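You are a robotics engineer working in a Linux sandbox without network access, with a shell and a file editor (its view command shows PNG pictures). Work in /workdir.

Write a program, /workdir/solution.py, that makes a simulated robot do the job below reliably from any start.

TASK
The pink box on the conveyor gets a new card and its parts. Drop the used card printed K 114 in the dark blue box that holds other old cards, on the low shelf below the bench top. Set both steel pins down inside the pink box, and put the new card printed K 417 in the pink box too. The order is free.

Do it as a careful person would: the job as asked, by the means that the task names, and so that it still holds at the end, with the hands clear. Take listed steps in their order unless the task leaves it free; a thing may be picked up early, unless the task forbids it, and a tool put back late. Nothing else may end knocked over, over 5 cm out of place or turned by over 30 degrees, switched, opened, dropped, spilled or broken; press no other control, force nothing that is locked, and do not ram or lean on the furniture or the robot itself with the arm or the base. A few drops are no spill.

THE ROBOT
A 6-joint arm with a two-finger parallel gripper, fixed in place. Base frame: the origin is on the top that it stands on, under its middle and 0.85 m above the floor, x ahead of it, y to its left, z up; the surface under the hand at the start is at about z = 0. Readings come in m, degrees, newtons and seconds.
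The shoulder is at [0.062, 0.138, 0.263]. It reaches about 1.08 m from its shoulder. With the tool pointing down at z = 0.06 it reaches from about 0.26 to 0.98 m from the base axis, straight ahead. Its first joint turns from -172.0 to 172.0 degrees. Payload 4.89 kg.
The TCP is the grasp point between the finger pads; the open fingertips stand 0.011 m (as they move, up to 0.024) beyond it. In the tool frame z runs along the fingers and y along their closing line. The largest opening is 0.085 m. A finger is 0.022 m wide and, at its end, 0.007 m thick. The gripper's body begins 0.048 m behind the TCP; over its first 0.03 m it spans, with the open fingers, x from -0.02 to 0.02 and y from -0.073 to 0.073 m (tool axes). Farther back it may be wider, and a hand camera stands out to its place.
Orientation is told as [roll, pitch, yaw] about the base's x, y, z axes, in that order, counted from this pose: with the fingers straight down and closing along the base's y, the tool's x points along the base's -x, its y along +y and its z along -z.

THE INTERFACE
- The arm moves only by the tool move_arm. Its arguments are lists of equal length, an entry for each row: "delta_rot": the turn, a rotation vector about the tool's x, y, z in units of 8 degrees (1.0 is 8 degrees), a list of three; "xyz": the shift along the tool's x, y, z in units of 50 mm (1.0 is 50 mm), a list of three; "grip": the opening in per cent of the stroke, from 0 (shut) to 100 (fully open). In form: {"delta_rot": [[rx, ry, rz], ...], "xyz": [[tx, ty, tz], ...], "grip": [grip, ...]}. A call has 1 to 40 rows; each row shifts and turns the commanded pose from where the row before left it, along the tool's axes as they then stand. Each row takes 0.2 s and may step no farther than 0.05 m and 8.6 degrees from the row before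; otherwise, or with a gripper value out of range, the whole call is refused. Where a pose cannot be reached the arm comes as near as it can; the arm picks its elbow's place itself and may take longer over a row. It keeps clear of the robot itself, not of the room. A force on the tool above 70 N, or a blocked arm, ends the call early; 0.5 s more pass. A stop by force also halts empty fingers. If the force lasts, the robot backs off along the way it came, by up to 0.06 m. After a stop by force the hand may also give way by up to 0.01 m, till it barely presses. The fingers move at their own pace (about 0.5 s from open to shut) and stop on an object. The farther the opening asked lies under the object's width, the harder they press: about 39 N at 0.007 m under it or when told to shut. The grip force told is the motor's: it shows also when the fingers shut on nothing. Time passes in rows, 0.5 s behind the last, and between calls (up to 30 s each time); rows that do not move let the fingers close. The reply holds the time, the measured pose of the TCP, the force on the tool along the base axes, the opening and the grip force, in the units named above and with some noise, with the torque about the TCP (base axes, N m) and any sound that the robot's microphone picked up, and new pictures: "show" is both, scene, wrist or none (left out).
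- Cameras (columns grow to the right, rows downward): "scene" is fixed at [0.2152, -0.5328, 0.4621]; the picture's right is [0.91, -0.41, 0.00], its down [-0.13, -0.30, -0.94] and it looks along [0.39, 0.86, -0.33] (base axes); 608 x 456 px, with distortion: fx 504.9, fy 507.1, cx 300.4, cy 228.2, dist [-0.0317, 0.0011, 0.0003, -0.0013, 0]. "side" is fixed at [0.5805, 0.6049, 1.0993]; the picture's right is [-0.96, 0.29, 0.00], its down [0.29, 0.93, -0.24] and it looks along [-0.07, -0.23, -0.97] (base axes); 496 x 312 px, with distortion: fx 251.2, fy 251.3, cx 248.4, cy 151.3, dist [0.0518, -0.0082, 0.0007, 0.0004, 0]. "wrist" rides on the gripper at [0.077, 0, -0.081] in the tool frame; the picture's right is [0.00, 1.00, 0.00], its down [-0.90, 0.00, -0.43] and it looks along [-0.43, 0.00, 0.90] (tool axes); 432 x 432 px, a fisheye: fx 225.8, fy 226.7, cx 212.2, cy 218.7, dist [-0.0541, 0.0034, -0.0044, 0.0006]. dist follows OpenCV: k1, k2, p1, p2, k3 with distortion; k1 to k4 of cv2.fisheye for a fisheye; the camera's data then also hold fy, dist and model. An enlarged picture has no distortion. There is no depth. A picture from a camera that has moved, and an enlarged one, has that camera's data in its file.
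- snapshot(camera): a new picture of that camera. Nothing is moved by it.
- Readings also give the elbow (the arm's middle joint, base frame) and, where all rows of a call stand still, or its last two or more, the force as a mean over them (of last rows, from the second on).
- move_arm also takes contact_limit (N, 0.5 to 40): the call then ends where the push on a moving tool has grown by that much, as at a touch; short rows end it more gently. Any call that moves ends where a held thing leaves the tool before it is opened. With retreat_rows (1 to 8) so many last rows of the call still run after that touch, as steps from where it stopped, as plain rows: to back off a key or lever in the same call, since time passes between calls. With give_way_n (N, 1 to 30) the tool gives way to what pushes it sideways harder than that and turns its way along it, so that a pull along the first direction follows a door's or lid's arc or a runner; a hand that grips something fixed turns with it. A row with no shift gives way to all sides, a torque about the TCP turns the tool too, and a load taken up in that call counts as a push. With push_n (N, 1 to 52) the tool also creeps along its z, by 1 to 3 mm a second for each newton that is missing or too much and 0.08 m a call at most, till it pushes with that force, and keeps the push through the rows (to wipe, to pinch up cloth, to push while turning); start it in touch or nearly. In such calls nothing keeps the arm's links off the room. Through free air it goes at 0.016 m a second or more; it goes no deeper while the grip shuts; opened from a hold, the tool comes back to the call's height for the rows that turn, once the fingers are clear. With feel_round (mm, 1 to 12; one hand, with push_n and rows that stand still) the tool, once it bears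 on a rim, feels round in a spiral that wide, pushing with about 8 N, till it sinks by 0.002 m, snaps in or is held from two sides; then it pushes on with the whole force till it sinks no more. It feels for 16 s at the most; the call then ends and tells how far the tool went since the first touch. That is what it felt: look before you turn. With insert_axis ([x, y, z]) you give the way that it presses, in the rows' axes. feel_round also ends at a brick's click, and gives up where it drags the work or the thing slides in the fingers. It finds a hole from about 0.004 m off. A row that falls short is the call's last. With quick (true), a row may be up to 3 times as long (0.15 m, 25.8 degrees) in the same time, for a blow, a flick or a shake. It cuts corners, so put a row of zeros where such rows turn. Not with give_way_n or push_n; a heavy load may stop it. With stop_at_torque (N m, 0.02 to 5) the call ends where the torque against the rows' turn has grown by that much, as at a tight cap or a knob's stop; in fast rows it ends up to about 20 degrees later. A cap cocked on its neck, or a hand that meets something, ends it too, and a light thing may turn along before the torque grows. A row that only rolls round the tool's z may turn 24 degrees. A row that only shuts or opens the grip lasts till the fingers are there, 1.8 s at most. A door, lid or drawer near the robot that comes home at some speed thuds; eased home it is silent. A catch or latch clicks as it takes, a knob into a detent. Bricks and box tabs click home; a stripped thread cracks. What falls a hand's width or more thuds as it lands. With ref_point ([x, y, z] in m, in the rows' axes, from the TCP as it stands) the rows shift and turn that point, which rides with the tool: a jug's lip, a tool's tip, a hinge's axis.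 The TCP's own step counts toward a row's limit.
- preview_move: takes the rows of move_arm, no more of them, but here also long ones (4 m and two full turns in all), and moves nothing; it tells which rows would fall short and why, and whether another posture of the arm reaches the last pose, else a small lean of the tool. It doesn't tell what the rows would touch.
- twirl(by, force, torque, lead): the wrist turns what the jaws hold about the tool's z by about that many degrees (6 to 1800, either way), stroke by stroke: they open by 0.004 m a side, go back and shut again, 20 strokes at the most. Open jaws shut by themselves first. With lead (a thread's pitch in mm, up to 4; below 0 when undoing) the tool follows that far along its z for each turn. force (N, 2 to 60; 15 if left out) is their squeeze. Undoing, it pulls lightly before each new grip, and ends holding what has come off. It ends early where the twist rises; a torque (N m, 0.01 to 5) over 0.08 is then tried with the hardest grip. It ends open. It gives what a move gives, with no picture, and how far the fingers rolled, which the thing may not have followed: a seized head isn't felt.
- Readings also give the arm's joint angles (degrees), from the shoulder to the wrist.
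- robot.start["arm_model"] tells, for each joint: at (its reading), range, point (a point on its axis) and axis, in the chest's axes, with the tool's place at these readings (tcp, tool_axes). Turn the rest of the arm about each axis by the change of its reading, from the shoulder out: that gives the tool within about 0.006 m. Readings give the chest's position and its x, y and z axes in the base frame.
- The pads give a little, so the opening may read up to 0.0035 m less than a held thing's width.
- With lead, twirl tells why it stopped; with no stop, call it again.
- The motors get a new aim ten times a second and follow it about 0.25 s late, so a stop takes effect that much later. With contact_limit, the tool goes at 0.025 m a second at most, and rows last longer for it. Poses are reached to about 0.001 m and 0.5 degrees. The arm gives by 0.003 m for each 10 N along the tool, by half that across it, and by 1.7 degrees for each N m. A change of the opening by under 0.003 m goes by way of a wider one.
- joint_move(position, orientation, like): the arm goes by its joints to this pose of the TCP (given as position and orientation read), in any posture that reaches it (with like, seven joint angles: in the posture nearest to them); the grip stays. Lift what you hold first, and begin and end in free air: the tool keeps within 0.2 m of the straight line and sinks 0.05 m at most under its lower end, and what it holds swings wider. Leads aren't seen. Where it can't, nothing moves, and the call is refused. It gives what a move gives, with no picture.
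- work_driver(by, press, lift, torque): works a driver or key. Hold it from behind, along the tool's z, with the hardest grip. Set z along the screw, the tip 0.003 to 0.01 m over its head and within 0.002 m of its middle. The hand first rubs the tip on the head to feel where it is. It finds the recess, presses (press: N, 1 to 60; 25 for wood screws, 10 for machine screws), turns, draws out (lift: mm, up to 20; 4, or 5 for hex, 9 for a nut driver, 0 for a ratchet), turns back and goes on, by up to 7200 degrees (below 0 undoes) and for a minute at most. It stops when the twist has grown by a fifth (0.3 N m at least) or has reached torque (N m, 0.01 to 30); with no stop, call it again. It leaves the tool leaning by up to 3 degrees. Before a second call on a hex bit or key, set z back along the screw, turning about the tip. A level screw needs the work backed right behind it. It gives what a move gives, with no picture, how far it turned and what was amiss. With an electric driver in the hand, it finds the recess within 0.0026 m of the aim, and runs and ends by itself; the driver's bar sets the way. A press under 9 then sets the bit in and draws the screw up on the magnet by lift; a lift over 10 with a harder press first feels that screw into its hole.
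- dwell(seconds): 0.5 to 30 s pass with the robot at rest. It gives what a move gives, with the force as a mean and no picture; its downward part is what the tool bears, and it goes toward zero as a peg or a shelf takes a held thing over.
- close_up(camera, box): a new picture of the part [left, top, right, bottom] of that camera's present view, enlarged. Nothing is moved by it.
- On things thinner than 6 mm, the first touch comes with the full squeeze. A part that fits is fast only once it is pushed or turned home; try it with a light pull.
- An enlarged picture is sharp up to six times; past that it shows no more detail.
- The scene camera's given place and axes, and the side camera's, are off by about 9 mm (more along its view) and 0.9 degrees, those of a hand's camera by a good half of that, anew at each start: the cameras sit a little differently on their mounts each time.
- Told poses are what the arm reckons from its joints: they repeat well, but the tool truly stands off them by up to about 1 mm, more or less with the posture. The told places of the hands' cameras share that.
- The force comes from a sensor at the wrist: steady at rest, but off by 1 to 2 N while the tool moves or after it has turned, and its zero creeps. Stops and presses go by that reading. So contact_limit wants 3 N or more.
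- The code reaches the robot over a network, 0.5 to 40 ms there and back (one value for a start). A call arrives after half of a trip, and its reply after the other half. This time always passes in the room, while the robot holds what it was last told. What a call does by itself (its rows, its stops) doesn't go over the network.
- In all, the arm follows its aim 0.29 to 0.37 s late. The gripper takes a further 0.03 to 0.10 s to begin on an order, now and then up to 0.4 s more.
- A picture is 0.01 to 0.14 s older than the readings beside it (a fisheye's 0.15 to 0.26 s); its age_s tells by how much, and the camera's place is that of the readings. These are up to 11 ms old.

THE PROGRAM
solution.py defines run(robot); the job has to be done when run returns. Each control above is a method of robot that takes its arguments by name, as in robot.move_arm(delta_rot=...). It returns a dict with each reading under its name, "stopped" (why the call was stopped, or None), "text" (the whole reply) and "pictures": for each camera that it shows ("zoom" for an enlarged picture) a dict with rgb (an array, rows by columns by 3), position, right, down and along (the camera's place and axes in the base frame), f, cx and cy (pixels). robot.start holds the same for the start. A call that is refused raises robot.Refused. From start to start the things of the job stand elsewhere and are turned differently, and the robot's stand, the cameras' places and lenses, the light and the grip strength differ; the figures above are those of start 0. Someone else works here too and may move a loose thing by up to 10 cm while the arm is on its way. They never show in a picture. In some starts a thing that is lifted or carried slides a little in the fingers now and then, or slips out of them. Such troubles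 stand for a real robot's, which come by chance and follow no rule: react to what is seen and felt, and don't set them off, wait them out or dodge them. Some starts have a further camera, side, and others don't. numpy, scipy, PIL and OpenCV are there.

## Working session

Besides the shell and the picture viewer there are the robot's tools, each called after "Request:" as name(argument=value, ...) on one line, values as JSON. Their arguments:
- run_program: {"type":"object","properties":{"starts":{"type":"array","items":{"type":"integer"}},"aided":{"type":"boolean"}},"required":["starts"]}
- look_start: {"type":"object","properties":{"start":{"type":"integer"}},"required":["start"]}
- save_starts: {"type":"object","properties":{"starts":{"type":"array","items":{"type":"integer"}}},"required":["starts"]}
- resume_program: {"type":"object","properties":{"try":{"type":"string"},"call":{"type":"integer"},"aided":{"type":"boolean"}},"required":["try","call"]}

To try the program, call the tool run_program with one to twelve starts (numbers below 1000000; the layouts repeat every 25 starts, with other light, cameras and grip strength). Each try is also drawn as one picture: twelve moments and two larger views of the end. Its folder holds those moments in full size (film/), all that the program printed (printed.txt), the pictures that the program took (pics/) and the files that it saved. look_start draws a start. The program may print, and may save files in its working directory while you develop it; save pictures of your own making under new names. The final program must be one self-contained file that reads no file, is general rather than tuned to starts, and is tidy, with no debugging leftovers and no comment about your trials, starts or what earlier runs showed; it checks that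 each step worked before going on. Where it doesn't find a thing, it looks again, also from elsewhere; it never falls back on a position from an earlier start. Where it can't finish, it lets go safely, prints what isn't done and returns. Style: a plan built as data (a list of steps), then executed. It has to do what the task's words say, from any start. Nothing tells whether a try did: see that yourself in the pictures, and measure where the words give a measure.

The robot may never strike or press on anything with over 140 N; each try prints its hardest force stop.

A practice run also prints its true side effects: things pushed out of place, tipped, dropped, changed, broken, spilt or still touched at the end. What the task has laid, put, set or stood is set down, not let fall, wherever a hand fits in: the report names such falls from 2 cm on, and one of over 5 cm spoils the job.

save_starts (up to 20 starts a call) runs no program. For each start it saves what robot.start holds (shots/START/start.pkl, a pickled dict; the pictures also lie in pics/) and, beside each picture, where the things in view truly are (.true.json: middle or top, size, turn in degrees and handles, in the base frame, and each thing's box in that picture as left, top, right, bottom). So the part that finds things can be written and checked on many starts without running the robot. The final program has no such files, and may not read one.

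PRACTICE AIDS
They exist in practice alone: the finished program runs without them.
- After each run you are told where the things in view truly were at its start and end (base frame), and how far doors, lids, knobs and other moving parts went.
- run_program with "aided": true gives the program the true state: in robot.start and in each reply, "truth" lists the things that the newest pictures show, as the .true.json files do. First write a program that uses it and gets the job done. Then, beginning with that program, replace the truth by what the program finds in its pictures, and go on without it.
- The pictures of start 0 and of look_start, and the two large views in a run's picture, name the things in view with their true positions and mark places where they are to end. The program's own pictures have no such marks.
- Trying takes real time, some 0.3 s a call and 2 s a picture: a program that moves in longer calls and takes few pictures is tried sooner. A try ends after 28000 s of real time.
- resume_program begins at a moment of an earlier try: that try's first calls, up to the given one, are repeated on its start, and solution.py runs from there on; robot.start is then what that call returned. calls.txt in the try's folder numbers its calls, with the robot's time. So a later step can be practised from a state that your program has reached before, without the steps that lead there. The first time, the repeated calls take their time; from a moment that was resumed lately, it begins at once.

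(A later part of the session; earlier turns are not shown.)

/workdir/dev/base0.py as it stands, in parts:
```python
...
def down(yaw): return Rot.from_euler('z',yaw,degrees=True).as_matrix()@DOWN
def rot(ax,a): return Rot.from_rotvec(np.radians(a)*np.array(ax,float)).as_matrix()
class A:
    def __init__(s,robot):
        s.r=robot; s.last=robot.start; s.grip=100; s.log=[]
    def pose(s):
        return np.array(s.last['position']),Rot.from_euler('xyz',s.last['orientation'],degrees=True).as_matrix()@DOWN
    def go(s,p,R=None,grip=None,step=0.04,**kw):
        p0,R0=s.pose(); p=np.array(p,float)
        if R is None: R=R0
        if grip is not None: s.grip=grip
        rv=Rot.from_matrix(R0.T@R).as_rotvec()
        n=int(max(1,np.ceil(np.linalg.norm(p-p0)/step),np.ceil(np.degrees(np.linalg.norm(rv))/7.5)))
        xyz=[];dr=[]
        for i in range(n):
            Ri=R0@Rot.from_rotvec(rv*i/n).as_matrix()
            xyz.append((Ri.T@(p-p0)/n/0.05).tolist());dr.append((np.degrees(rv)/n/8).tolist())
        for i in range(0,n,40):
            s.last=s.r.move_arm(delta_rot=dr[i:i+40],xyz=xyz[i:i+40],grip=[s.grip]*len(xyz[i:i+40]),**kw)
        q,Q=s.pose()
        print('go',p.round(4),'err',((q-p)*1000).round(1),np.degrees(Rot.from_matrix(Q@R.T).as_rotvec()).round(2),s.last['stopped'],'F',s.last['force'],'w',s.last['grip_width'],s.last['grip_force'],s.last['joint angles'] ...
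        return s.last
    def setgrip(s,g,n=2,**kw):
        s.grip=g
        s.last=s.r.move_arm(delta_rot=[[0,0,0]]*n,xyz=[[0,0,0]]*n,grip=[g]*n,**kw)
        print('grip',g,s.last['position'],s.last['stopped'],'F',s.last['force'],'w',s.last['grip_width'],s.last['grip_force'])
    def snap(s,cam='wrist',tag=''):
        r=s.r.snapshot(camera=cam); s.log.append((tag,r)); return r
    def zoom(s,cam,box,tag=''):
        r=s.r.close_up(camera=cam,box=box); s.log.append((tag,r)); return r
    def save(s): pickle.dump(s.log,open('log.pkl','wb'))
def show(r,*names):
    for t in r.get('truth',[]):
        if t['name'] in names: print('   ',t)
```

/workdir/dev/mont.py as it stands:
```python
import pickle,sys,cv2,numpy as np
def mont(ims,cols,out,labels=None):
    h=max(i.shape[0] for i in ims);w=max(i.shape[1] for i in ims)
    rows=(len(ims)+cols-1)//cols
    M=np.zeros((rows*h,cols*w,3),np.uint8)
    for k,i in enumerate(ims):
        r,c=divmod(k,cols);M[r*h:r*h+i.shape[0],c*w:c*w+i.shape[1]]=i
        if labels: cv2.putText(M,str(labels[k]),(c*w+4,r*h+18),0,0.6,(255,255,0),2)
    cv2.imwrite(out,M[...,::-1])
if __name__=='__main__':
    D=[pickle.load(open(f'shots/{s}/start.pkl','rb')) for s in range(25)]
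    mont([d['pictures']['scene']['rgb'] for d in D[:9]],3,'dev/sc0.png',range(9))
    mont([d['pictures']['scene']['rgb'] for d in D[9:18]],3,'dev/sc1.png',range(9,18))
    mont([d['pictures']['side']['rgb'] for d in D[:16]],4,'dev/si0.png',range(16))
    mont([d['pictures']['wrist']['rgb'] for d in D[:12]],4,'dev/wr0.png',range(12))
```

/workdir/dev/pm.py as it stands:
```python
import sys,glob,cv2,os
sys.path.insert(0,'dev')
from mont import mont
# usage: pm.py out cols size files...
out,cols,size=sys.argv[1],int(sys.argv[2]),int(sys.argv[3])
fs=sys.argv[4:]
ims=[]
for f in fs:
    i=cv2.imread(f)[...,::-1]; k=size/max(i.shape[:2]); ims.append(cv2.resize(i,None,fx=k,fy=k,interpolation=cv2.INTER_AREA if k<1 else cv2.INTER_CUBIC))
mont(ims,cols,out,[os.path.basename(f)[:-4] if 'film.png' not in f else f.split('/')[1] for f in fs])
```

View /workdir/dev/a.png

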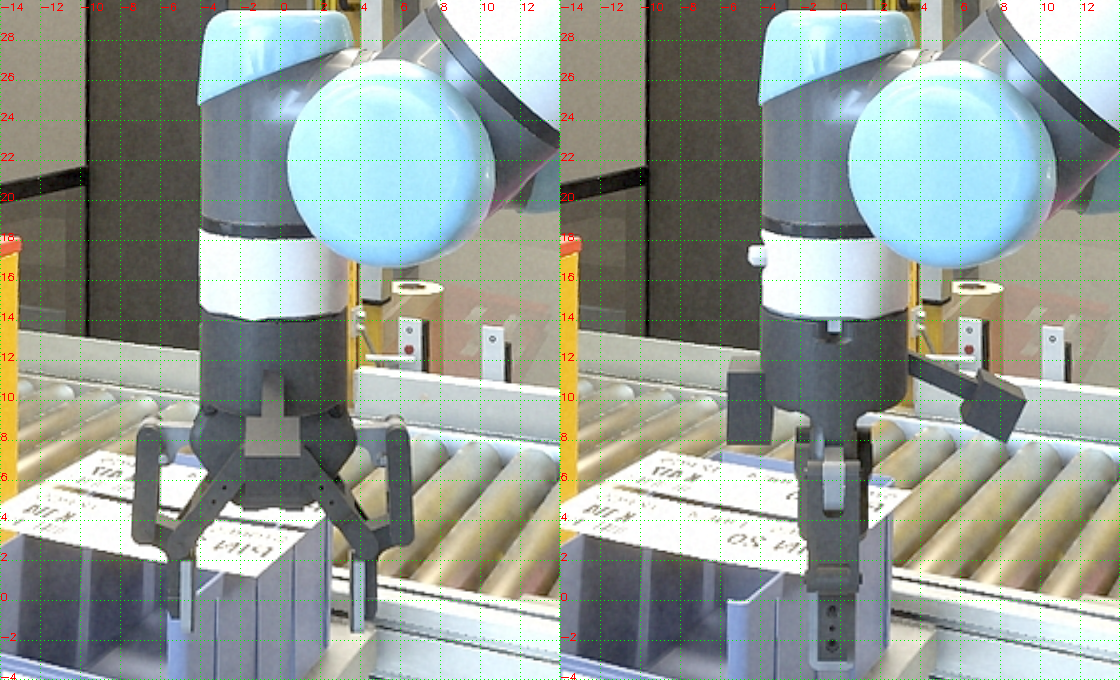

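View /workdir/dev/b.png

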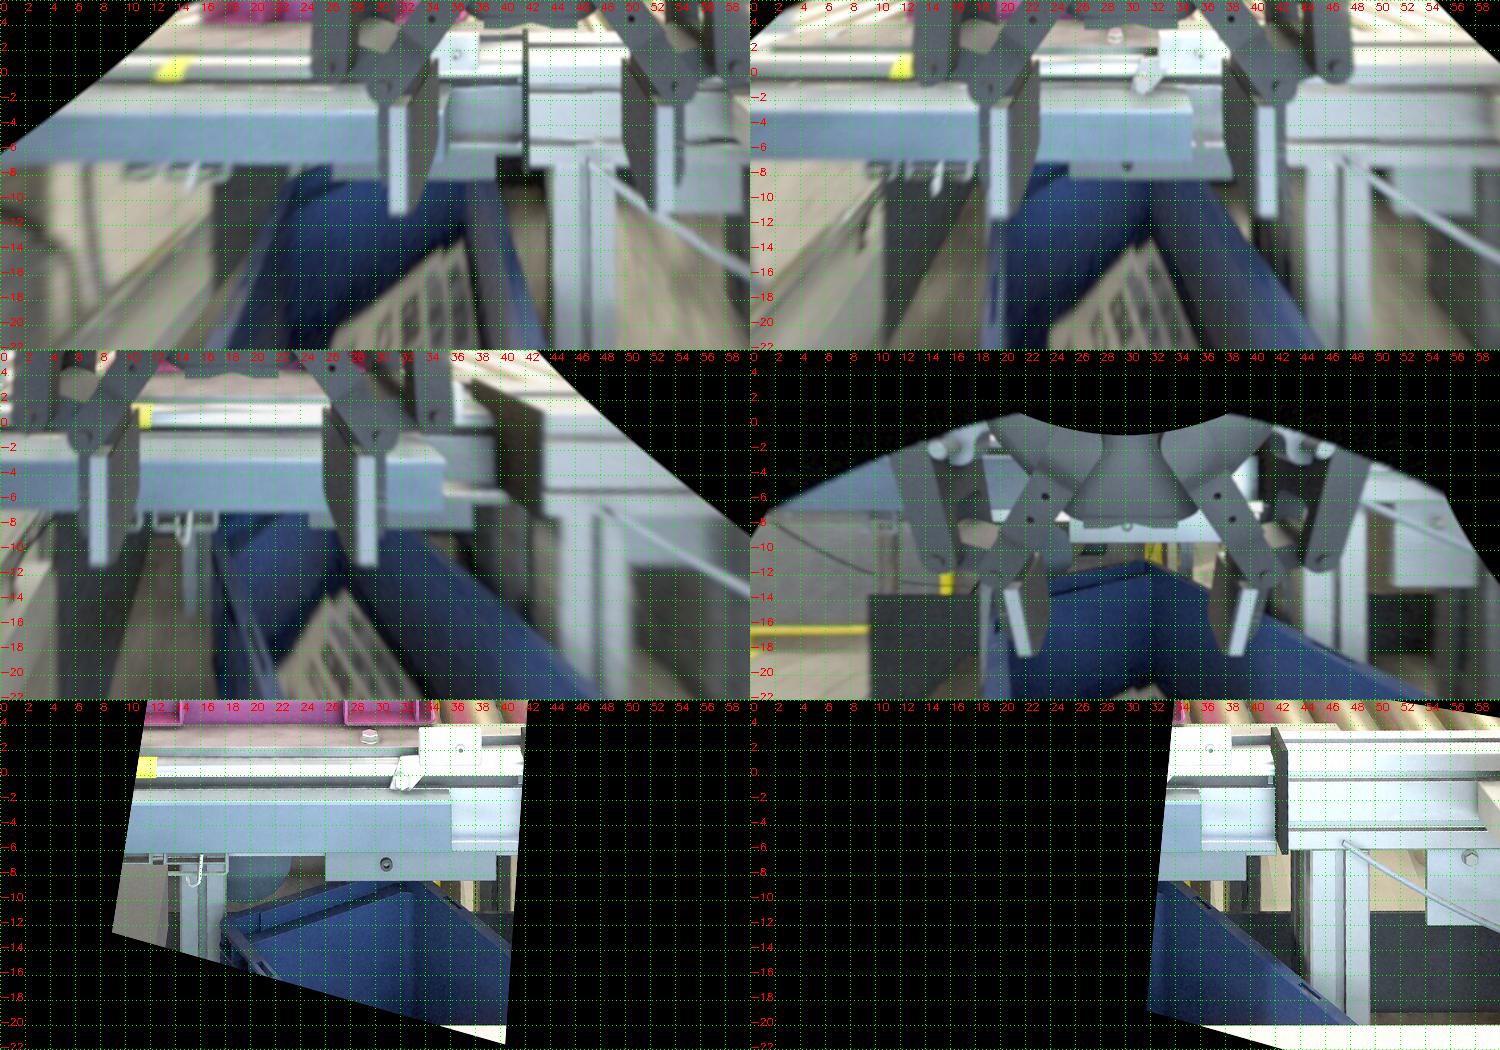

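```bash
cd /workdir; cat dev/base0.py - > solution.py <<'E'
def run(robot):
    a=A(robot)
    def st(n): 
        r=a.snap(); show(r,n)
    for name,y,g,off in (('used card',0.243,78,0.045),('box card',0.33,65,0.045)):
        a.go([0.67-off,y,0.30],down(0),grip=95)
        a.go([0.67-off,y,0.15],down(0),grip=95)
        a.go([0.67-off,y,0.126],down(0),contact_limit=4)
        a.setgrip(g); st(name)
        a.go([0.67-off,y,0.30],down(0)); st(name)
        robot.dwell(seconds=10); st(name)
        a.go([0.2,0.65,0.30],down(90)); st(name)
        a.go([0.5,0.3,0.30],down(0)); st(name); a.zoom('scene',[140,40,400,235])
        a.go([0.2,0.65,0.30],down(90)); st(name)
        if name=='used card': a.go([0.2,0.655,0.18],rot([1,0,0],15)@down(90))
        else: a.go([0.2,0.655,0.18],rot([0,1,0],20)@down(90))
        st(name)
        a.setgrip(92); print(a.last['text']); st(name)
        a.go([0.2,0.65,0.30],down(90)); st(name)
    r=robot.preview_move(delta_rot=[[0,0,0]]*3,xyz=[[6,0,0],[0,0,6],[0,0,6]],grip=[90]*3); print(r)
    r=robot.preview_move(delta_rot=[[0,0,0]]*2,xyz=[[1,0,0],[0,0,1]],grip=[90]*2); print(r)
    r=robot.preview_move(delta_rot=[[0,0,0]]*2,xyz=[[-10,0,0],[0,0,1]],grip=[90]*2); print(r)
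    a.save()
E
```

```text
(no output)
```

Request:
run_program(starts=[0], aided=true)

```text
start 0: the program ran to its end; ended at 71 s after 47 calls; force stops 0; side effects: none; picture: runs/006_start0/film.png
truly, at the start (base frame, m): used card middle [0.67, 0.245, 0.125], turned 0.0 degrees; small plastic box middle [0.315, 0.419, -0.223], turned -151.0 degrees; steel pin middle [0.868, 0.043, 0.027], turned 47.0 degrees; plastic box middle [0.2, 0.7, 0.074], turned 0.0 degrees; steel pin middle [0.918, 0.04, 0.027], turned 52.0 degrees; box card middle [0.67, 0.33, 0.125], turned 0.0 degrees; parts bin middle [0.661, 0.275, 0.063], turned 0.0 degrees
truly, at the end (base frame, m): used card middle [0.199, 0.695, 0.004], turned 90.0 degrees; small plastic box middle [0.315, 0.419, -0.223], turned -151.0 degrees; steel pin middle [0.868, 0.043, 0.027], turned 47.0 degrees; plastic box middle [0.2, 0.7, 0.074], turned 0.0 degrees; steel pin middle [0.918, 0.04, 0.027], turned 52.0 degrees; box card middle [0.191, 0.729, 0.005], turned 79.0 degrees; conveyor roller middle [0.339, 0.705, -0.025], turned to 0.0 degrees (shut 0.0, open 360.0); drive roller middle [0.059, 0.705, -0.025], turned to 0.0 degrees (shut 0.0, open 360.0); conveyor roller middle [0.395, 0.705, -0.025], turned to 0.0 degrees (shut 0.0, open 360.0); conveyor roller middle [0.003, 0.705, -0.025], turned to 0.0 degrees (shut 0.0, open 360.0); conveyor roller middle [0.451, 0.705, -0.025], turned to 0.0 degrees (shut 0.0, open 360.0); conveyor roller middle [-0.053, 0.705, -0.025], turned to 0.0 degrees (shut 0.0, open 360.0); clamp jaw middle [0.14, 1.007, 0.068], slid to 0.0 (shut 0.0, open 0.04); conveyor roller middle [0.505, 0.705, -0.025], turned to 0.0 degrees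 (shut 0.0, open 360.0)
truly, parts that move: right card clip turns from 0 (shut) to 12 (open) degrees: -0 at the start, -0 to -0 on the way, -0 at the end; conveyor roller turns from 0 (shut) to 360 (open) degrees: 0 at the start, 0 to 0 on the way, 0 at the end; drive roller turns from 0 (shut) to 360 (open) degrees: 0 at the start, 0 to 0 on the way, 0 at the end; conveyor roller turns from 0 (shut) to 360 (open) degrees: 0 at the start, 0 to 0 on the way, 0 at the end; conveyor roller turns from 0 (shut) to 360 (open) degrees: 0 at the start, 0 to 0 on the way, 0 at the end; conveyor roller turns from 0 (shut) to 360 (open) degrees: 0 at the start, 0 to 0 on the way, 0 at the end; conveyor roller turns from 0 (shut) to 360 (open) degrees: 0 at the start, 0 to 0 on the way, 0 at the end; conveyor roller turns from 0 (shut) to 360 (open) degrees: 0 at the start, 0 to 0 on the way, 0 at the end
 'row 1, 2 (row 1: joint 3 at its end (1 is at the shoulder); short by 0.282 m and 0.0 degrees; no clear posture reaches the last pose from here)', 'truth': [{'name': 'used card', 'centre': [0.199, 0.695, 0.004], 'size': [0.21, 0.074, 0.0], 'yaw': 90.0, 'tilt': 0, 'foot_top_z': [0.004, 0.004]}, {'name': 'small plastic box', 'centre': [0.315, 0.419, -0.223], 'size': [0.198, 0.297, 0.148], 'yaw': -151.0, 'tilt': 0, 'foot_top_z': [-0.297, -0.149], 'handles': [[0.244, 0.547, -0.184], [0.386, 0.291, -0.184]]}, {'name': 'steel pin', 'centre': [0.868, 0.043, 0.027], 'size': [0.03, 0.03, 0.046], 'yaw': 47.0, 'tilt': 0, 'foot_top_z': [0.004, 0.05]}, {'name': 'plastic box', 'centre': [0.2, 0.7, 0.074], 'size': [0.297, 0.396, 0.148], 'yaw': 0.0, 'tilt': 0, 'foot_top_z': [0.0, 0.148], 'handles': [[0.2, 0.504, 0.113], [0.2, 0.896, 0.113]]}, {'name': 'steel pin', 'centre': [0.918, 0.04, 0.027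], 'size': [0.03, 0.03, 0.046], 'yaw': 52.0, 'tilt': 0, 'foot_top_z': [0.004, 0.05]}, {'name': 'box card', 'centre': [0.191, 0.729, 0.005], 'size': [0.21, 0.074, 0.0], 'yaw': 79.0, 'tilt': 0, 'foot_top_z': [0.004, 0.005]}, {'name': 'conveyor roller', 'centre': [0.339, 0.705, -0.025], 'moves': 'turns', 'axis': [0.0, 1.0, 0.0], 'pivot': [0.339, 0.7, -0.025], 'now': 0.0, 'shut_open': [0.0, 360.0]}, {'name': 'drive roller', 'centre': [0.059, 0.705, -0.025], 'moves': 'turns', 'axis': [0.0, 1.0, 0.0], 'pivot': [0.059, 0.7, -0.025], 'now': 0.0, 'shut_open': [0.0, 360.0]}, {'name': 'conveyor roller', 'centre': [0.395, 0.705, -0.025], 'moves': 'turns', 'axis': [0.0, 1.0, 0.0], 'pivot': [0.395, 0.7, -0.025], 'now': 0.0, 'shut_open': [0.0, 360.0]}, {'name': 'conveyor roller', 'centre': [0.003, 0.705, -0.025], 'moves': 'turns', 'axis': [0.0, 1.0, 0.0], 'pivot': [0.003, 0.7, -0.025], 'now': 0.0, 'shut_open': [0.0, 360.0]}, {'name': 'conveyor roller', 'centre': [0.451, 0.705, -0.025], 'moves': 'turns', 'axis': [0.0, 1.0, 0.0], 'pivot': [0.451, 0.7, -0.025], 'now': 0.0, 'shut_open': [0.0, 360.0]}, {'name': 'conveyor roller', 'centre': [-0.053, 0.705, -0.025], 'moves': 'turns', 'axis': [0.0, 1.0, 0.0], 'pivot': [-0.053, 0.7, -0.025], 'now': 0.0, 'shut_open': [0.0, 360.0]}, {'name': 'clamp jaw', 'centre': [0.14, 1.007, 0.068], 'moves': 'slides', 'axis': [0.0, -1.0, 0.0], 'now': 0.0, 'shut_open': [0.0, 0.04]}, {'name': 'conveyor roller', 'centre': [0.505, 0.705, -0.025], 'moves': 'turns', 'axis': [0.0, 1.0, 0.0], 'pivot': [0.505, 0.7, -0.025], 'now': 0.0, 'shut_open': [0.0, 360.0]}], 'pictures': {}}
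```

```bash
cd /workdir; cut -c1-700 runs/006_start0/printed.txt | sed "s/'size': \[0.21, 0.074, 0.0\], //" | head -42 | cut -c1-150
```

```text
go [0.625 0.243 0.3  ] err [-0.2  0.4 -0.1] [-0.2  0.2 -0.1] None F [-0.1, -0.7, -0.2] w 0.0811 0.1 [10.8, 17.8, 0.0, 90.9, 108.4, 90.2, 10.8]
go [0.625 0.243 0.15 ] err [0.6 0.2 0. ] [ 0.2 -0.3  0. ] None F [0.5, 0.3, 0.8] w 0.0811 0.0 [10.6, 27.5, 0.0, 101.8, 129.6, 89.9, 10.7]
go [0.625 0.243 0.126] err [-0.2  0.   0. ] [-0.3 -0.1 -0.1] None F [0.5, -0.3, 0.4] w 0.0811 0.0 [10.8, 29.7, 0.0, 102.7, 132.4, 90.3, 10.9]
grip 78 [0.6248, 0.243, 0.1259] None F [0.2, 0.5, 0.2] w 0.0676 3.4
    {'name': 'used card', 'centre': [0.671, 0.245, 0.133], 'yaw': 1.0, 'tilt': 4, 'foot_top_z': [0.118, 0.147]}
go [0.625 0.243 0.3  ] err [-0.3 -0.2  0. ] [-0.  -0.1 -0.1] None F [0.7, -0.5, -0.5] w 0.0673 3.1 [10.7, 17.6, 0.0, 91.2, 108.9, 90.0, 10.7]
    {'name': 'used card', 'centre': [0.671, 0.243, 0.299], 'yaw': 1.0, 'tilt': 4, 'foot_top_z': [0.285, 0.314]}
    {'name': 'used card', 'centre': [0.671, 0.243, 0.299], 'yaw': 1.0, 'tilt': 4, 'foot_top_z': [0.285, 0.314]}
go [0.2  0.65 0.3 ] err [-1.6 -3.1 -0.7] [-0.1  0.1  0.1] None F [1.6, 1.8, -1.4] w 0.0676 3.7 [66.2, 23.9, 0.0, 82.4, 106.2, 89.9, -23.9]
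    {'name': 'used card', 'centre': [0.198, 0.693, 0.295], 'yaw': 91.0, 'tilt': 8, 'foot_top_z': [0.275, 0.316]}
go [0.5 0.3 0.3] err [1.6 1.7 0.5] [ 0.3 -0.4  0.2] None F [0.0, -0.1, -0.2] w 0.0676 2.7 [19.7, 6.8, 0.0, 104.6, 111.8, 89.8, 19.6]
    {'name': 'used card', 'centre': [0.543, 0.302, 0.285], 'yaw': 1.0, 'tilt': 29, 'foot_top_z': [0.229, 0.34]}
go [0.2  0.65 0.3 ] err [-0.9 -0.5  0.8] [-0.3 -0.   0.3] None F [1.9, 2.3, -1.0] w 0.0673 2.3 [66.3, 24.3, 0.0, 81.6, 105.6, 90.1, -24.0]
    {'name': 'used card', 'centre': [0.199, 0.675, 0.272], 'yaw': 89.0, 'tilt': 56, 'foot_top_z': [0.184, 0.36]}
go [0.2   0.655 0.18 ] err [-1.   0.5  0.2] [ 0.    0.39 -0.1 ] None F [1.3, 2.3, -0.9] w 0.0673 2.1 [64.0, 27.3, 0.0, 102.3, 143.0, 83.1, -25.0]
    {'name': 'used card', 'centre': [0.199, 0.694, 0.161], 'yaw': 90.0, 'tilt': 41, 'foot_top_z': [0.09, 0.232]}
grip 92 [0.199, 0.6556, 0.1801] None F [1.0, 2.5, -0.9] w 0.0788 0.0
t: 32.8
position: [0.199, 0.6556, 0.1801]
orientation: [0.4, -15.0, 89.7]
force: [1.0, 2.5, -0.9]
mean force: [1.1, 2.43, -0.84]
wrist_torque: [-0.24, 0.27, -0.01]
grip_width: 0.0788
grip_force: 0.0
joint angles: [64.0, 27.3, 0.0, 102.3, 143.0, 83.1, -25.0]
elbow: [0.1389, 0.178, 0.6409]
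joints allow a turn about the tool's z of: [200.0, -150.0]
chest position: [-0.0001, -0.0001, 0.263]
chest axes: [[1.0, 0.0, 0.0], [0.0, 1.0, 0.0], [0.0, 0.0, 1.0]]
    {'name': 'used card', 'centre': [0.199, 0.695, 0.004], 'yaw': 90.0, 'tilt': 0, 'foot_top_z': [0.004, 0.004]}
go [0.2  0.65 0.3 ] err [-0.3 -0.9 -0.2] [ 0.1 -0.  -0.2] None F [1.1, 2.7, -2.2] w 0.0788 0.1 [66.2, 24.1, 0.0, 82.1, 106.3, 90.0, -23.6]
    {'name': 'used card', 'centre': [0.199, 0.695, 0.004], 'yaw': 90.0, 'tilt': 0, 'foot_top_z': [0.004, 0.004]}
go [0.625 0.33  0.3  ] err [1.2 1.1 0.4] [-0.  -0.1 -0.1] None F [0.3, -0.1, -0.5] w 0.0808 0.0 [18.6, 23.0, 0.0, 83.6, 106.7, 90.0, 18.6]
go [0.625 0.33  0.15 ] err [-0.4  0.3 -0.7] [-0.1 -0.2 -0. ] None F [0.2, 0.4, -0.9] w 0.0808 0.0 [18.6, 31.9, 0.0, 94.6, 126.6, 90.2, 18.5]
go [0.625 0.33  0.126] err [-0.1  0.   0.3] [ 0.1  0.2 -0. ] None F [-0.4, -0.3, 0.2] w 0.0808 0.0 [18.4, 33.8, 0.0, 95.3, 129.0, 89.8, 18.4]
grip 65 [0.625, 0.3302, 0.1267] None F [0.2, -0.4, 1.2] w 0.0572 3.9
    {'name': 'box card', 'centre': [0.671, 0.331, 0.136], 'yaw': -1.0, 'tilt': 4, 'foot_top_z': [0.117, 0.154]}
go [0.625 0.33  0.3  ] err [-0.1  0.9 -0.3] [-0.2  0.1  0. ] None F [-0.2, -0.2, -0.5] w 0.0564 4.0 [18.6, 23.0, 0.0, 83.7, 106.5, 90.2, 18.6]
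    {'name': 'box card', 'centre': [0.671, 0.33, 0.301], 'yaw': -1.0, 'tilt': 4, 'foot_top_z': [0.283, 0.319]}
    {'name': 'box card', 'centre': [0.671, 0.33, 0.301], 'yaw': -1.0, 'tilt': 5, 'foot_top_z': [0.283, 0.319]}
go [0.2  0.65 0.3 ] err [-0.4 -2.9  0.2] [0.  0.  0.4] None F [1.0, 1.9, -0.9] w 0.0557 1.3 [66.1, 23.8, 0.0, 82.4, 106.3, 90.0, -24.3]
```

```bash
cd /workdir; cut -c1-700 runs/006_start0/printed.txt | sed "s/'size': \[0.21, 0.074, 0.0\], //; s/'truth'.*//" | tail -n +43 | grep -v '^[a-z_ ]*:' | cut -c1-450;  python dev/pm.py dev/a.png 2 608 runs/006_start0/pics/*_zoom.png
```

```text
    {'name': 'box card', 'centre': [0.196, 0.696, 0.278], 'yaw': 95.0, 'tilt': 45, 'foot_top_z': [0.2, 0.355]}
go [0.5 0.3 0.3] err [-1.2  0.6  0.3] [0.  0.  0.2] None F [-0.3, -0.3, -0.2] w 0.0557 1.3 [19.8, 6.7, 0.0, 104.6, 111.3, 90.0, 19.6]
    {'name': 'box card', 'centre': [0.549, 0.304, 0.278], 'yaw': 5.0, 'tilt': 45, 'foot_top_z': [0.201, 0.355]}
go [0.2  0.65 0.3 ] err [1.2 1.2 0.5] [-0.1  0.  -0.5] None F [1.3, 2.3, -0.9] w 0.0557 0.8 [66.2, 24.5, 0.0, 81.4, 105.7, 90.0, -23.3]
    {'name': 'box card', 'centre': [0.199, 0.702, 0.278], 'yaw': 94.0, 'tilt': 45, 'foot_top_z': [0.202, 0.355]}
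go [0.2   0.655 0.18 ] err [ 0.1  0.2 -0.6] [ 0.3 -0.1  0.1] None F [2.6, 1.2, 0.0] w 0.0557 1.4 [60.0, 33.9, 0.0, 85.3, 109.2, 72.8, -31.6]
    {'name': 'box card', 'centre': [0.182, 0.707, 0.156], 'yaw': 112.0, 'tilt': 50, 'foot_top_z': [0.078, 0.233]}
grip 92 [0.2001, 0.6554, 0.1798] None F [1.9, 1.2, -0.1] w 0.0785 0.0
joints allow a turn about the tool's z of: [200.0, -140.0]
    {'name': 'box card', 'centre': [0.191, 0.729, 0.005], 'yaw': 79.0, 'tilt': 0, 'foot_top_z': [0.004, 0.005]}
go [0.2  0.65 0.3 ] err [ 0.9 -0.4 -0.3] [-0.1  0.2 -0. ] None F [0.9, 2.8, -0.3] w 0.0785 0.0 [66.1, 24.3, 0.0, 81.7, 105.9, 89.9, -23.9]
    {'name': 'box card', 'centre': [0.191, 0.729, 0.005], 'yaw': 79.0, 'tilt': 0, 'foot_top_z': [0.004, 0.005]}
{'stopped': None, 'text': 'every row is in reach', 'every row is in reach': '', 
{'stopped': None, 'text': 'every row is in reach', 'every row is in reach': '', 
{'stopped': None, 'text': 'would fall short: row 1, 2 (row 1: joint 3 at its end (1 is at the shoulder); short by 0.282 m and 0.0 degrees; no clear posture reaches the last pose from here)', 'would fall short': 'row 1, 2 (row 1: joint 3 at its end (1 is at the shoulder); short by 0.282 m and 0.0 degrees; no clear posture reaches the last pose from here)', 
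```

View /workdir/dev/a.png

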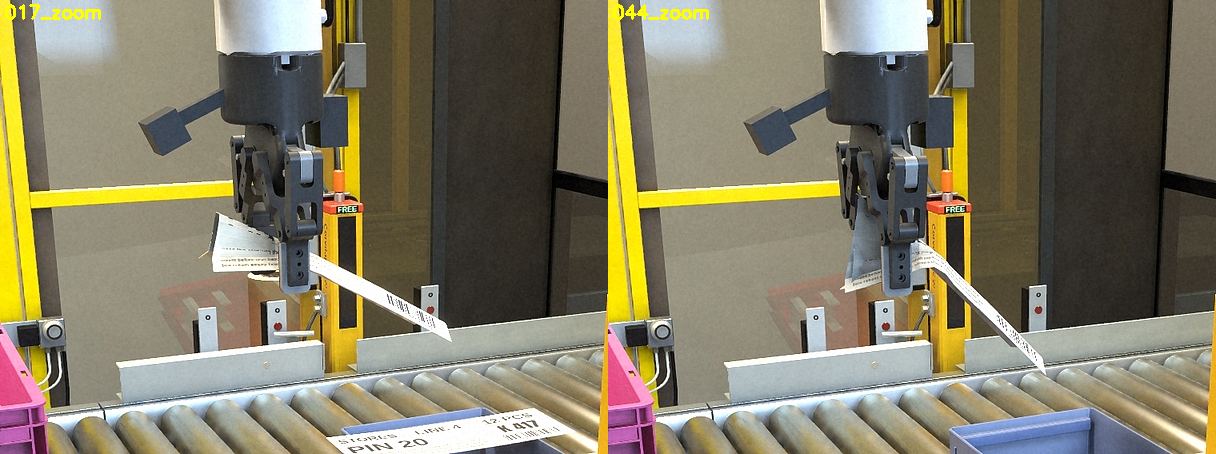

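```bash
cd /workdir; python - <<'E'
s=open('dev/base0.py').read()
s=s.replace("step=0.04,**kw","step=0.04,turn=7.5,ease=False,**kw").replace("/7.5)))","/turn)))\n        u=np.linspace(0,1,n+1)\n        if ease:\n            v=np.convolve(np.ones(n),np.ones(4)); u=np.r_[0,np.cumsum(v)/v.sum()]; n=len(v)")
s=s.replace("rv*i/n","rv*u[i]").replace("(p-p0)/n/0.05","(p-p0)*(u[i+1]-u[i])/0.05").replace("np.degrees(rv)/n/8","np.degrees(rv)*(u[i+1]-u[i])/8")
s=s.replace("        print('go'","        if s.loud: print('go'").replace("s.log=[]","s.log=[]; s.loud=True")
open('dev/base0.py','w').write(s)
E
cat dev/base0.py - > solution.py <<'E'
def run(robot):
    a=A(robot)
    def tr(n):
        return [t for t in robot.snapshot(camera='side')['truth'] if t['name']==n][0]
    def st(n,tag): 
        r=robot.dwell(seconds=0.5)
        t=[t for t in r['truth'] if t['name']==n][0]
        print('  ',tag,np.round(np.array(t['centre'])-r['position'],3),t['yaw'],'tilt',t['tilt'],np.round(np.array(t['foot_top_z'])-r['position'][2],3),r['grip_width'],r['grip_force'])
    name='used card'
    a.go([0.67,0.243,0.30],down(0),grip=95)
    for i in range(4): a.go([0.67,0.243,0.30],down(0),grip=95)
    a.loud=False
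    for off,g,fast in ((0,82,0),(0,78,1),(0.015,82,0),(0.03,82,0),(0.045,82,0),(0.03,78,0),(0.03,82,1),(0.045,78,0)):
        print(off,g,fast)
        c=tr(name)['centre'];x=c[0]-off;y=c[1]-0.002
        a.go([x,y,0.15],down(0),grip=95)
        a.go([x,y,0.129],down(0),contact_limit=4)
        a.setgrip(g); st(name,'grip')
        k=dict(step=0.04,turn=7.5) if fast else dict(step=0.025,turn=4,ease=True)
        a.go([x,y,0.30],down(0),**k); st(name,'lift')
        a.go([0.2,0.65,0.30],down(90),**k); st(name,'out')
        a.go([0.67-off,0.243,0.30],down(0),**k); st(name,'back')
        a.go([0.67-off,0.243,0.133],down(0),**k); a.setgrip(95); st(name,'put')
        a.go([0.67-off,0.243,0.16],down(0))
E
```

```text
(no output)
```

Request:
run_program(starts=[0], aided=true)

```text
start 0: the program ran to its end; ended at 221 s after 125 calls; force stops 0; side effects: none; picture: runs/007_start0/film.png
truly, at the start (base frame, m): used card middle [0.67, 0.245, 0.125], turned 0.0 degrees; small plastic box middle [0.315, 0.419, -0.223], turned -151.0 degrees; steel pin middle [0.868, 0.043, 0.027], turned 47.0 degrees; plastic box middle [0.2, 0.7, 0.074], turned 0.0 degrees; steel pin middle [0.918, 0.04, 0.027], turned 52.0 degrees; box card middle [0.67, 0.33, 0.125], turned 0.0 degrees; parts bin middle [0.661, 0.275, 0.063], turned 0.0 degrees
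truly, at the end (base frame, m): used card middle [0.651, 0.242, 0.073], turned 0.0 degrees; small plastic box middle [0.315, 0.419, -0.223], turned -151.0 degrees; steel pin middle [0.868, 0.043, 0.027], turned 47.0 degrees; plastic box middle [0.2, 0.7, 0.074], turned 0.0 degrees; steel pin middle [0.918, 0.04, 0.027], turned 52.0 degrees; box card middle [0.67, 0.33, 0.125], turned -1.0 degrees; parts bin middle [0.661, 0.275, 0.063], turned 0.0 degrees; parts tray middle [0.92, 0.069, 0.018], turned 0.0 degrees; ink pad middle [1.008, 0.234, 0.006], turned 0.0 degrees
truly, parts that move: right card clip turns from 0 (shut) to 12 (open) degrees: -0 at the start, -0 to -0 on the way, -0 at the end; conveyor roller turns from 0 (shut) to 360 (open) degrees: 0 at the start, 0 to 0 on the way, 0 at the end; conveyor roller turns from 0 (shut) to 360 (open) degrees: 0 at the start, 0 to 0 on the way, 0 at the end; drive roller turns from 0 (shut) to 360 (open) degrees: 0 at the start, 0 to 0 on the way, 0 at the end; conveyor roller turns from 0 (shut) to 360 (open) degrees: 0 at the start, 0 to 0 on the way, 0 at the end; conveyor roller turns from 0 (shut) to 360 (open) degrees: 0 at the start, 0 to 0 on the way, 0 at the end; conveyor roller turns from 0 (shut) to 360 (open) degrees: 0 at the start, 0 to 0 on the way, 0 at the end; conveyor roller turns from 0 (shut) to 360 (open) degrees: 0 at the start, 0 to 0 on the way, 0 at the end
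lt 0 [-0.009 -0.006] 0.0815 0.0
0.03 82 0
grip 82 [0.6408, 0.2403, 0.1292] None F [0.4, 0.1, 0.8] w 0.0699 3.7
   grip [0.03  0.002 0.002] 1.0 tilt 1 [-0.007  0.011] 0.0699 3.0
   lift [ 0.03   0.    -0.003] 0.0 tilt 1 [-0.011  0.005] 0.0699 3.6
   out [-0.001  0.031 -0.003] 91.0 tilt 1 [-0.012  0.006] 0.0699 3.5
   back [ 0.032  0.    -0.003] 0.0 tilt 10 [-0.016  0.011] 0.0699 3.3
grip 95 [0.6389, 0.2437, 0.1332] None F [-0.5, 0.3, 0.8] w 0.0808 0.1
   put [ 0.032  0.001 -0.008] -1.0 tilt 0 [-0.009 -0.007] 0.0808 0.1
0.045 82 0
grip 82 [0.6262, 0.2434, 0.1288] None F [-0.5, -0.4, -0.3] w 0.0709 3.4
   grip [0.046 0.002 0.002] 1.0 tilt 4 [-0.011  0.015] 0.0709 3.0
   lift [ 0.045  0.001 -0.007] 1.0 tilt 5 [-0.02   0.006] 0.0709 3.5
   out [ 0.     0.045 -0.008] 90.0 tilt 9 [-0.029  0.012] 0.0709 3.2
   back [ 0.046  0.001 -0.008] 1.0 tilt 9 [-0.03   0.013] 0.0709 3.6
grip 95 [0.6239, 0.244, 0.1327] None F [-1.4, -0.2, -0.6] w 0.0808 0.1
   put [ 0.047  0.001 -0.008] 1.0 tilt 0 [-0.009 -0.007] 0.0808 0.0
0.03 78 0
grip 78 [0.6402, 0.2433, 0.1291] None F [-0.5, -0.2, 1.3] w 0.0676 3.2
   grip [0.031 0.002 0.003] 1.0 tilt 1 [-0.007  0.012] 0.0676 3.4
   lift [ 0.031  0.    -0.001] 1.0 tilt 1 [-0.011  0.008] 0.0676 3.9
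   out [-0.     0.031 -0.001] 90.0 tilt 4 [-0.014  0.011] 0.0676 3.2
   back [ 0.031 -0.     0.   ] 0.0 tilt 5 [-0.014  0.013] 0.0676 3.5
grip 95 [0.6393, 0.2433, 0.1336] None F [-0.2, -1.3, 1.3] w 0.0815 0.0
   put [ 0.032 -0.    -0.009] 0.0 tilt 0 [-0.01  -0.008] 0.0815 0.1
0.03 82 1
grip 82 [0.6412, 0.2416, 0.1295] None F [0.7, -0.2, -0.4] w 0.0705 3.4
   grip [0.03  0.001 0.001] 1.0 tilt 1 [-0.007  0.008] 0.0705 3.1
   lift [ 0.03   0.    -0.003] -1.0 tilt 1 [-0.01   0.004] 0.0705 3.2
   out [ 0.     0.032 -0.002] 90.0 tilt 5 [-0.013  0.009] 0.0705 3.0
   back [ 0.031 -0.    -0.002] 0.0 tilt 5 [-0.013  0.009] 0.0705 3.4
grip 95 [0.6398, 0.2422, 0.1329] None F [0.7, -1.2, -0.2] w 0.0811 0.0
   put [ 0.031 -0.    -0.008] 0.0 tilt 0 [-0.009 -0.007] 0.0811 0.0
0.045 78 0
grip 78 [0.6262, 0.2403, 0.1286] None F [0.2, 0.3, -0.2] w 0.0676 3.6
   grip [0.046 0.003 0.004] 1.0 tilt 3 [-0.01   0.018] 0.0676 3.1
   lift [ 0.047  0.001 -0.006] 1.0 tilt 8 [-0.027  0.015] 0.0676 3.4
   out [ 0.001  0.027 -0.029] 88.0 tilt 53 [-0.116  0.058] 0.0673 1.8
   back [ 0.029 -0.001 -0.03 ] -1.0 tilt 54 [-0.117  0.057] 0.0669 2.5
grip 95 [0.6247, 0.2431, 0.133] None F [0.1, 0.6, 0.4] w 0.0808 0.1
   put [ 0.026 -0.001 -0.06 ] 0.0 tilt 41 [-0.129  0.009] 0.0808 0.0
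```

```bash
cd /workdir; cut -c1-130 runs/007_start0/printed.txt | head -45
```

```text
go [0.67  0.243 0.3  ] err [-0.3  0.4  0.3] [-0.2  0.2  0. ] None F [-0.4, 0.9, -0.2] w 0.0811 0.1 [10.0, 23.2, 0.0, 83.2, 106.2, 
go [0.67  0.243 0.3  ] err [ 0.7 -0.1  0.1] [ 0.   0.1 -0.1] None F [0.1, 0.3, 0.1] w 0.0811 0.0 [9.9, 23.3, 0.0, 83.2, 106.4, 90.
go [0.67  0.243 0.3  ] err [-0.6  0.1 -0.1] [ 0.2 -0.6 -0.1] None F [0.4, 0.0, 0.2] w 0.0811 0.1 [9.9, 22.8, 0.0, 84.1, 107.5, 89.
go [0.67  0.243 0.3  ] err [-0.5  0.1  0. ] [-0.   0.1  0.4] None F [0.2, 0.4, 0.5] w 0.0811 0.1 [10.0, 23.2, 0.0, 83.3, 106.4, 90
go [0.67  0.243 0.3  ] err [ 0.8 -0.3  0. ] [ 0.   0.1 -0.1] None F [0.3, 0.6, -0.1] w 0.0811 0.0 [9.9, 23.3, 0.0, 83.2, 106.4, 90
0 82 0
grip 82 [0.6708, 0.2431, 0.1289] None F [0.1, -0.9, -0.7] w 0.0699 3.0
   grip [-0.001 -0.     0.001] 0.0 tilt 1 [-0.007  0.009] 0.0699 3.4
   lift [-0.    -0.001 -0.003] 0.0 tilt 1 [-0.01   0.004] 0.0699 2.8
   out [-0.     0.001 -0.002] 90.0 tilt 4 [-0.01   0.006] 0.0699 3.3
   back [ 0.001  0.001 -0.001] 0.0 tilt 4 [-0.01   0.007] 0.0699 3.7
grip 95 [0.6698, 0.2423, 0.1334] None F [0.6, -0.6, 0.3] w 0.0808 0.0
   put [ 0.    -0.    -0.008] 0.0 tilt 0 [-0.009 -0.007] 0.0808 0.1
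0 78 1
grip 78 [0.6703, 0.2397, 0.1289] None F [0.2, -0.6, 0.4] w 0.0655 3.5
   grip [-0.     0.     0.003] 0.0 tilt 1 [-0.007  0.013] 0.0655 3.4
   lift [ 0.  0. -0.] 0.0 tilt 1 [-0.009  0.009] 0.0655 3.8
   out [ 0.  0. -0.] 90.0 tilt 1 [-0.009  0.009] 0.0655 3.1
   back [0.001 0.    0.   ] 0.0 tilt 1 [-0.009  0.008] 0.0655 3.4
grip 95 [0.6701, 0.2423, 0.1331] None F [0.2, -0.4, 0.0] w 0.0804 0.1
   put [ 0.001  0.001 -0.008] 0.0 tilt 0 [-0.009 -0.006] 0.0804 0.1
0.015 82 0
grip 82 [0.6562, 0.2412, 0.1294] None F [-0.6, -0.7, -0.4] w 0.0709 3.2
   grip [ 0.015  0.001 -0.   ] 0.0 tilt 1 [-0.006  0.007] 0.0709 3.4
   lift [ 0.015 -0.    -0.004] 0.0 tilt 5 [-0.012  0.005] 0.0709 3.1
   out [-0.     0.015 -0.003] 90.0 tilt 4 [-0.011  0.004] 0.0709 3.4
   back [ 0.016 -0.    -0.003] 1.0 tilt 9 [-0.012  0.006] 0.0709 3.5
grip 95 [0.6555, 0.243, 0.1329] None F [-0.1, 0.5, -0.3] w 0.0815 0.0
   put [ 0.016 -0.001 -0.008] 0.0 tilt 0 [-0.009 -0.006] 0.0815 0.0
0.03 82 0
grip 82 [0.6408, 0.2403, 0.1292] None F [0.4, 0.1, 0.8] w 0.0699 3.7
   grip [0.03  0.002 0.002] 1.0 tilt 1 [-0.007  0.011] 0.0699 3.0
   lift [ 0.03   0.    -0.003] 0.0 tilt 1 [-0.011  0.005] 0.0699 3.6
   out [-0.001  0.031 -0.003] 91.0 tilt 1 [-0.012  0.006] 0.0699 3.5
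   back [ 0.032  0.    -0.003] 0.0 tilt 10 [-0.016  0.011] 0.0699 3.3
grip 95 [0.6389, 0.2437, 0.1332] None F [-0.5, 0.3, 0.8] w 0.0808 0.1
   put [ 0.032  0.001 -0.008] -1.0 tilt 0 [-0.009 -0.007] 0.0808 0.1
0.045 82 0
grip 82 [0.6262, 0.2434, 0.1288] None F [-0.5, -0.4, -0.3] w 0.0709 3.4
   grip [0.046 0.002 0.002] 1.0 tilt 4 [-0.011  0.015] 0.0709 3.0
   lift [ 0.045  0.001 -0.007] 1.0 tilt 5 [-0.02   0.006] 0.0709 3.5
   out [ 0.     0.045 -0.008] 90.0 tilt 9 [-0.029  0.012] 0.0709 3.2
   back [ 0.046  0.001 -0.008] 1.0 tilt 9 [-0.03   0.013] 0.0709 3.6
grip 95 [0.6239, 0.244, 0.1327] None F [-1.4, -0.2, -0.6] w 0.0808 0.1
   put [ 0.047  0.001 -0.008] 1.0 tilt 0 [-0.009 -0.007] 0.0808 0.0
```

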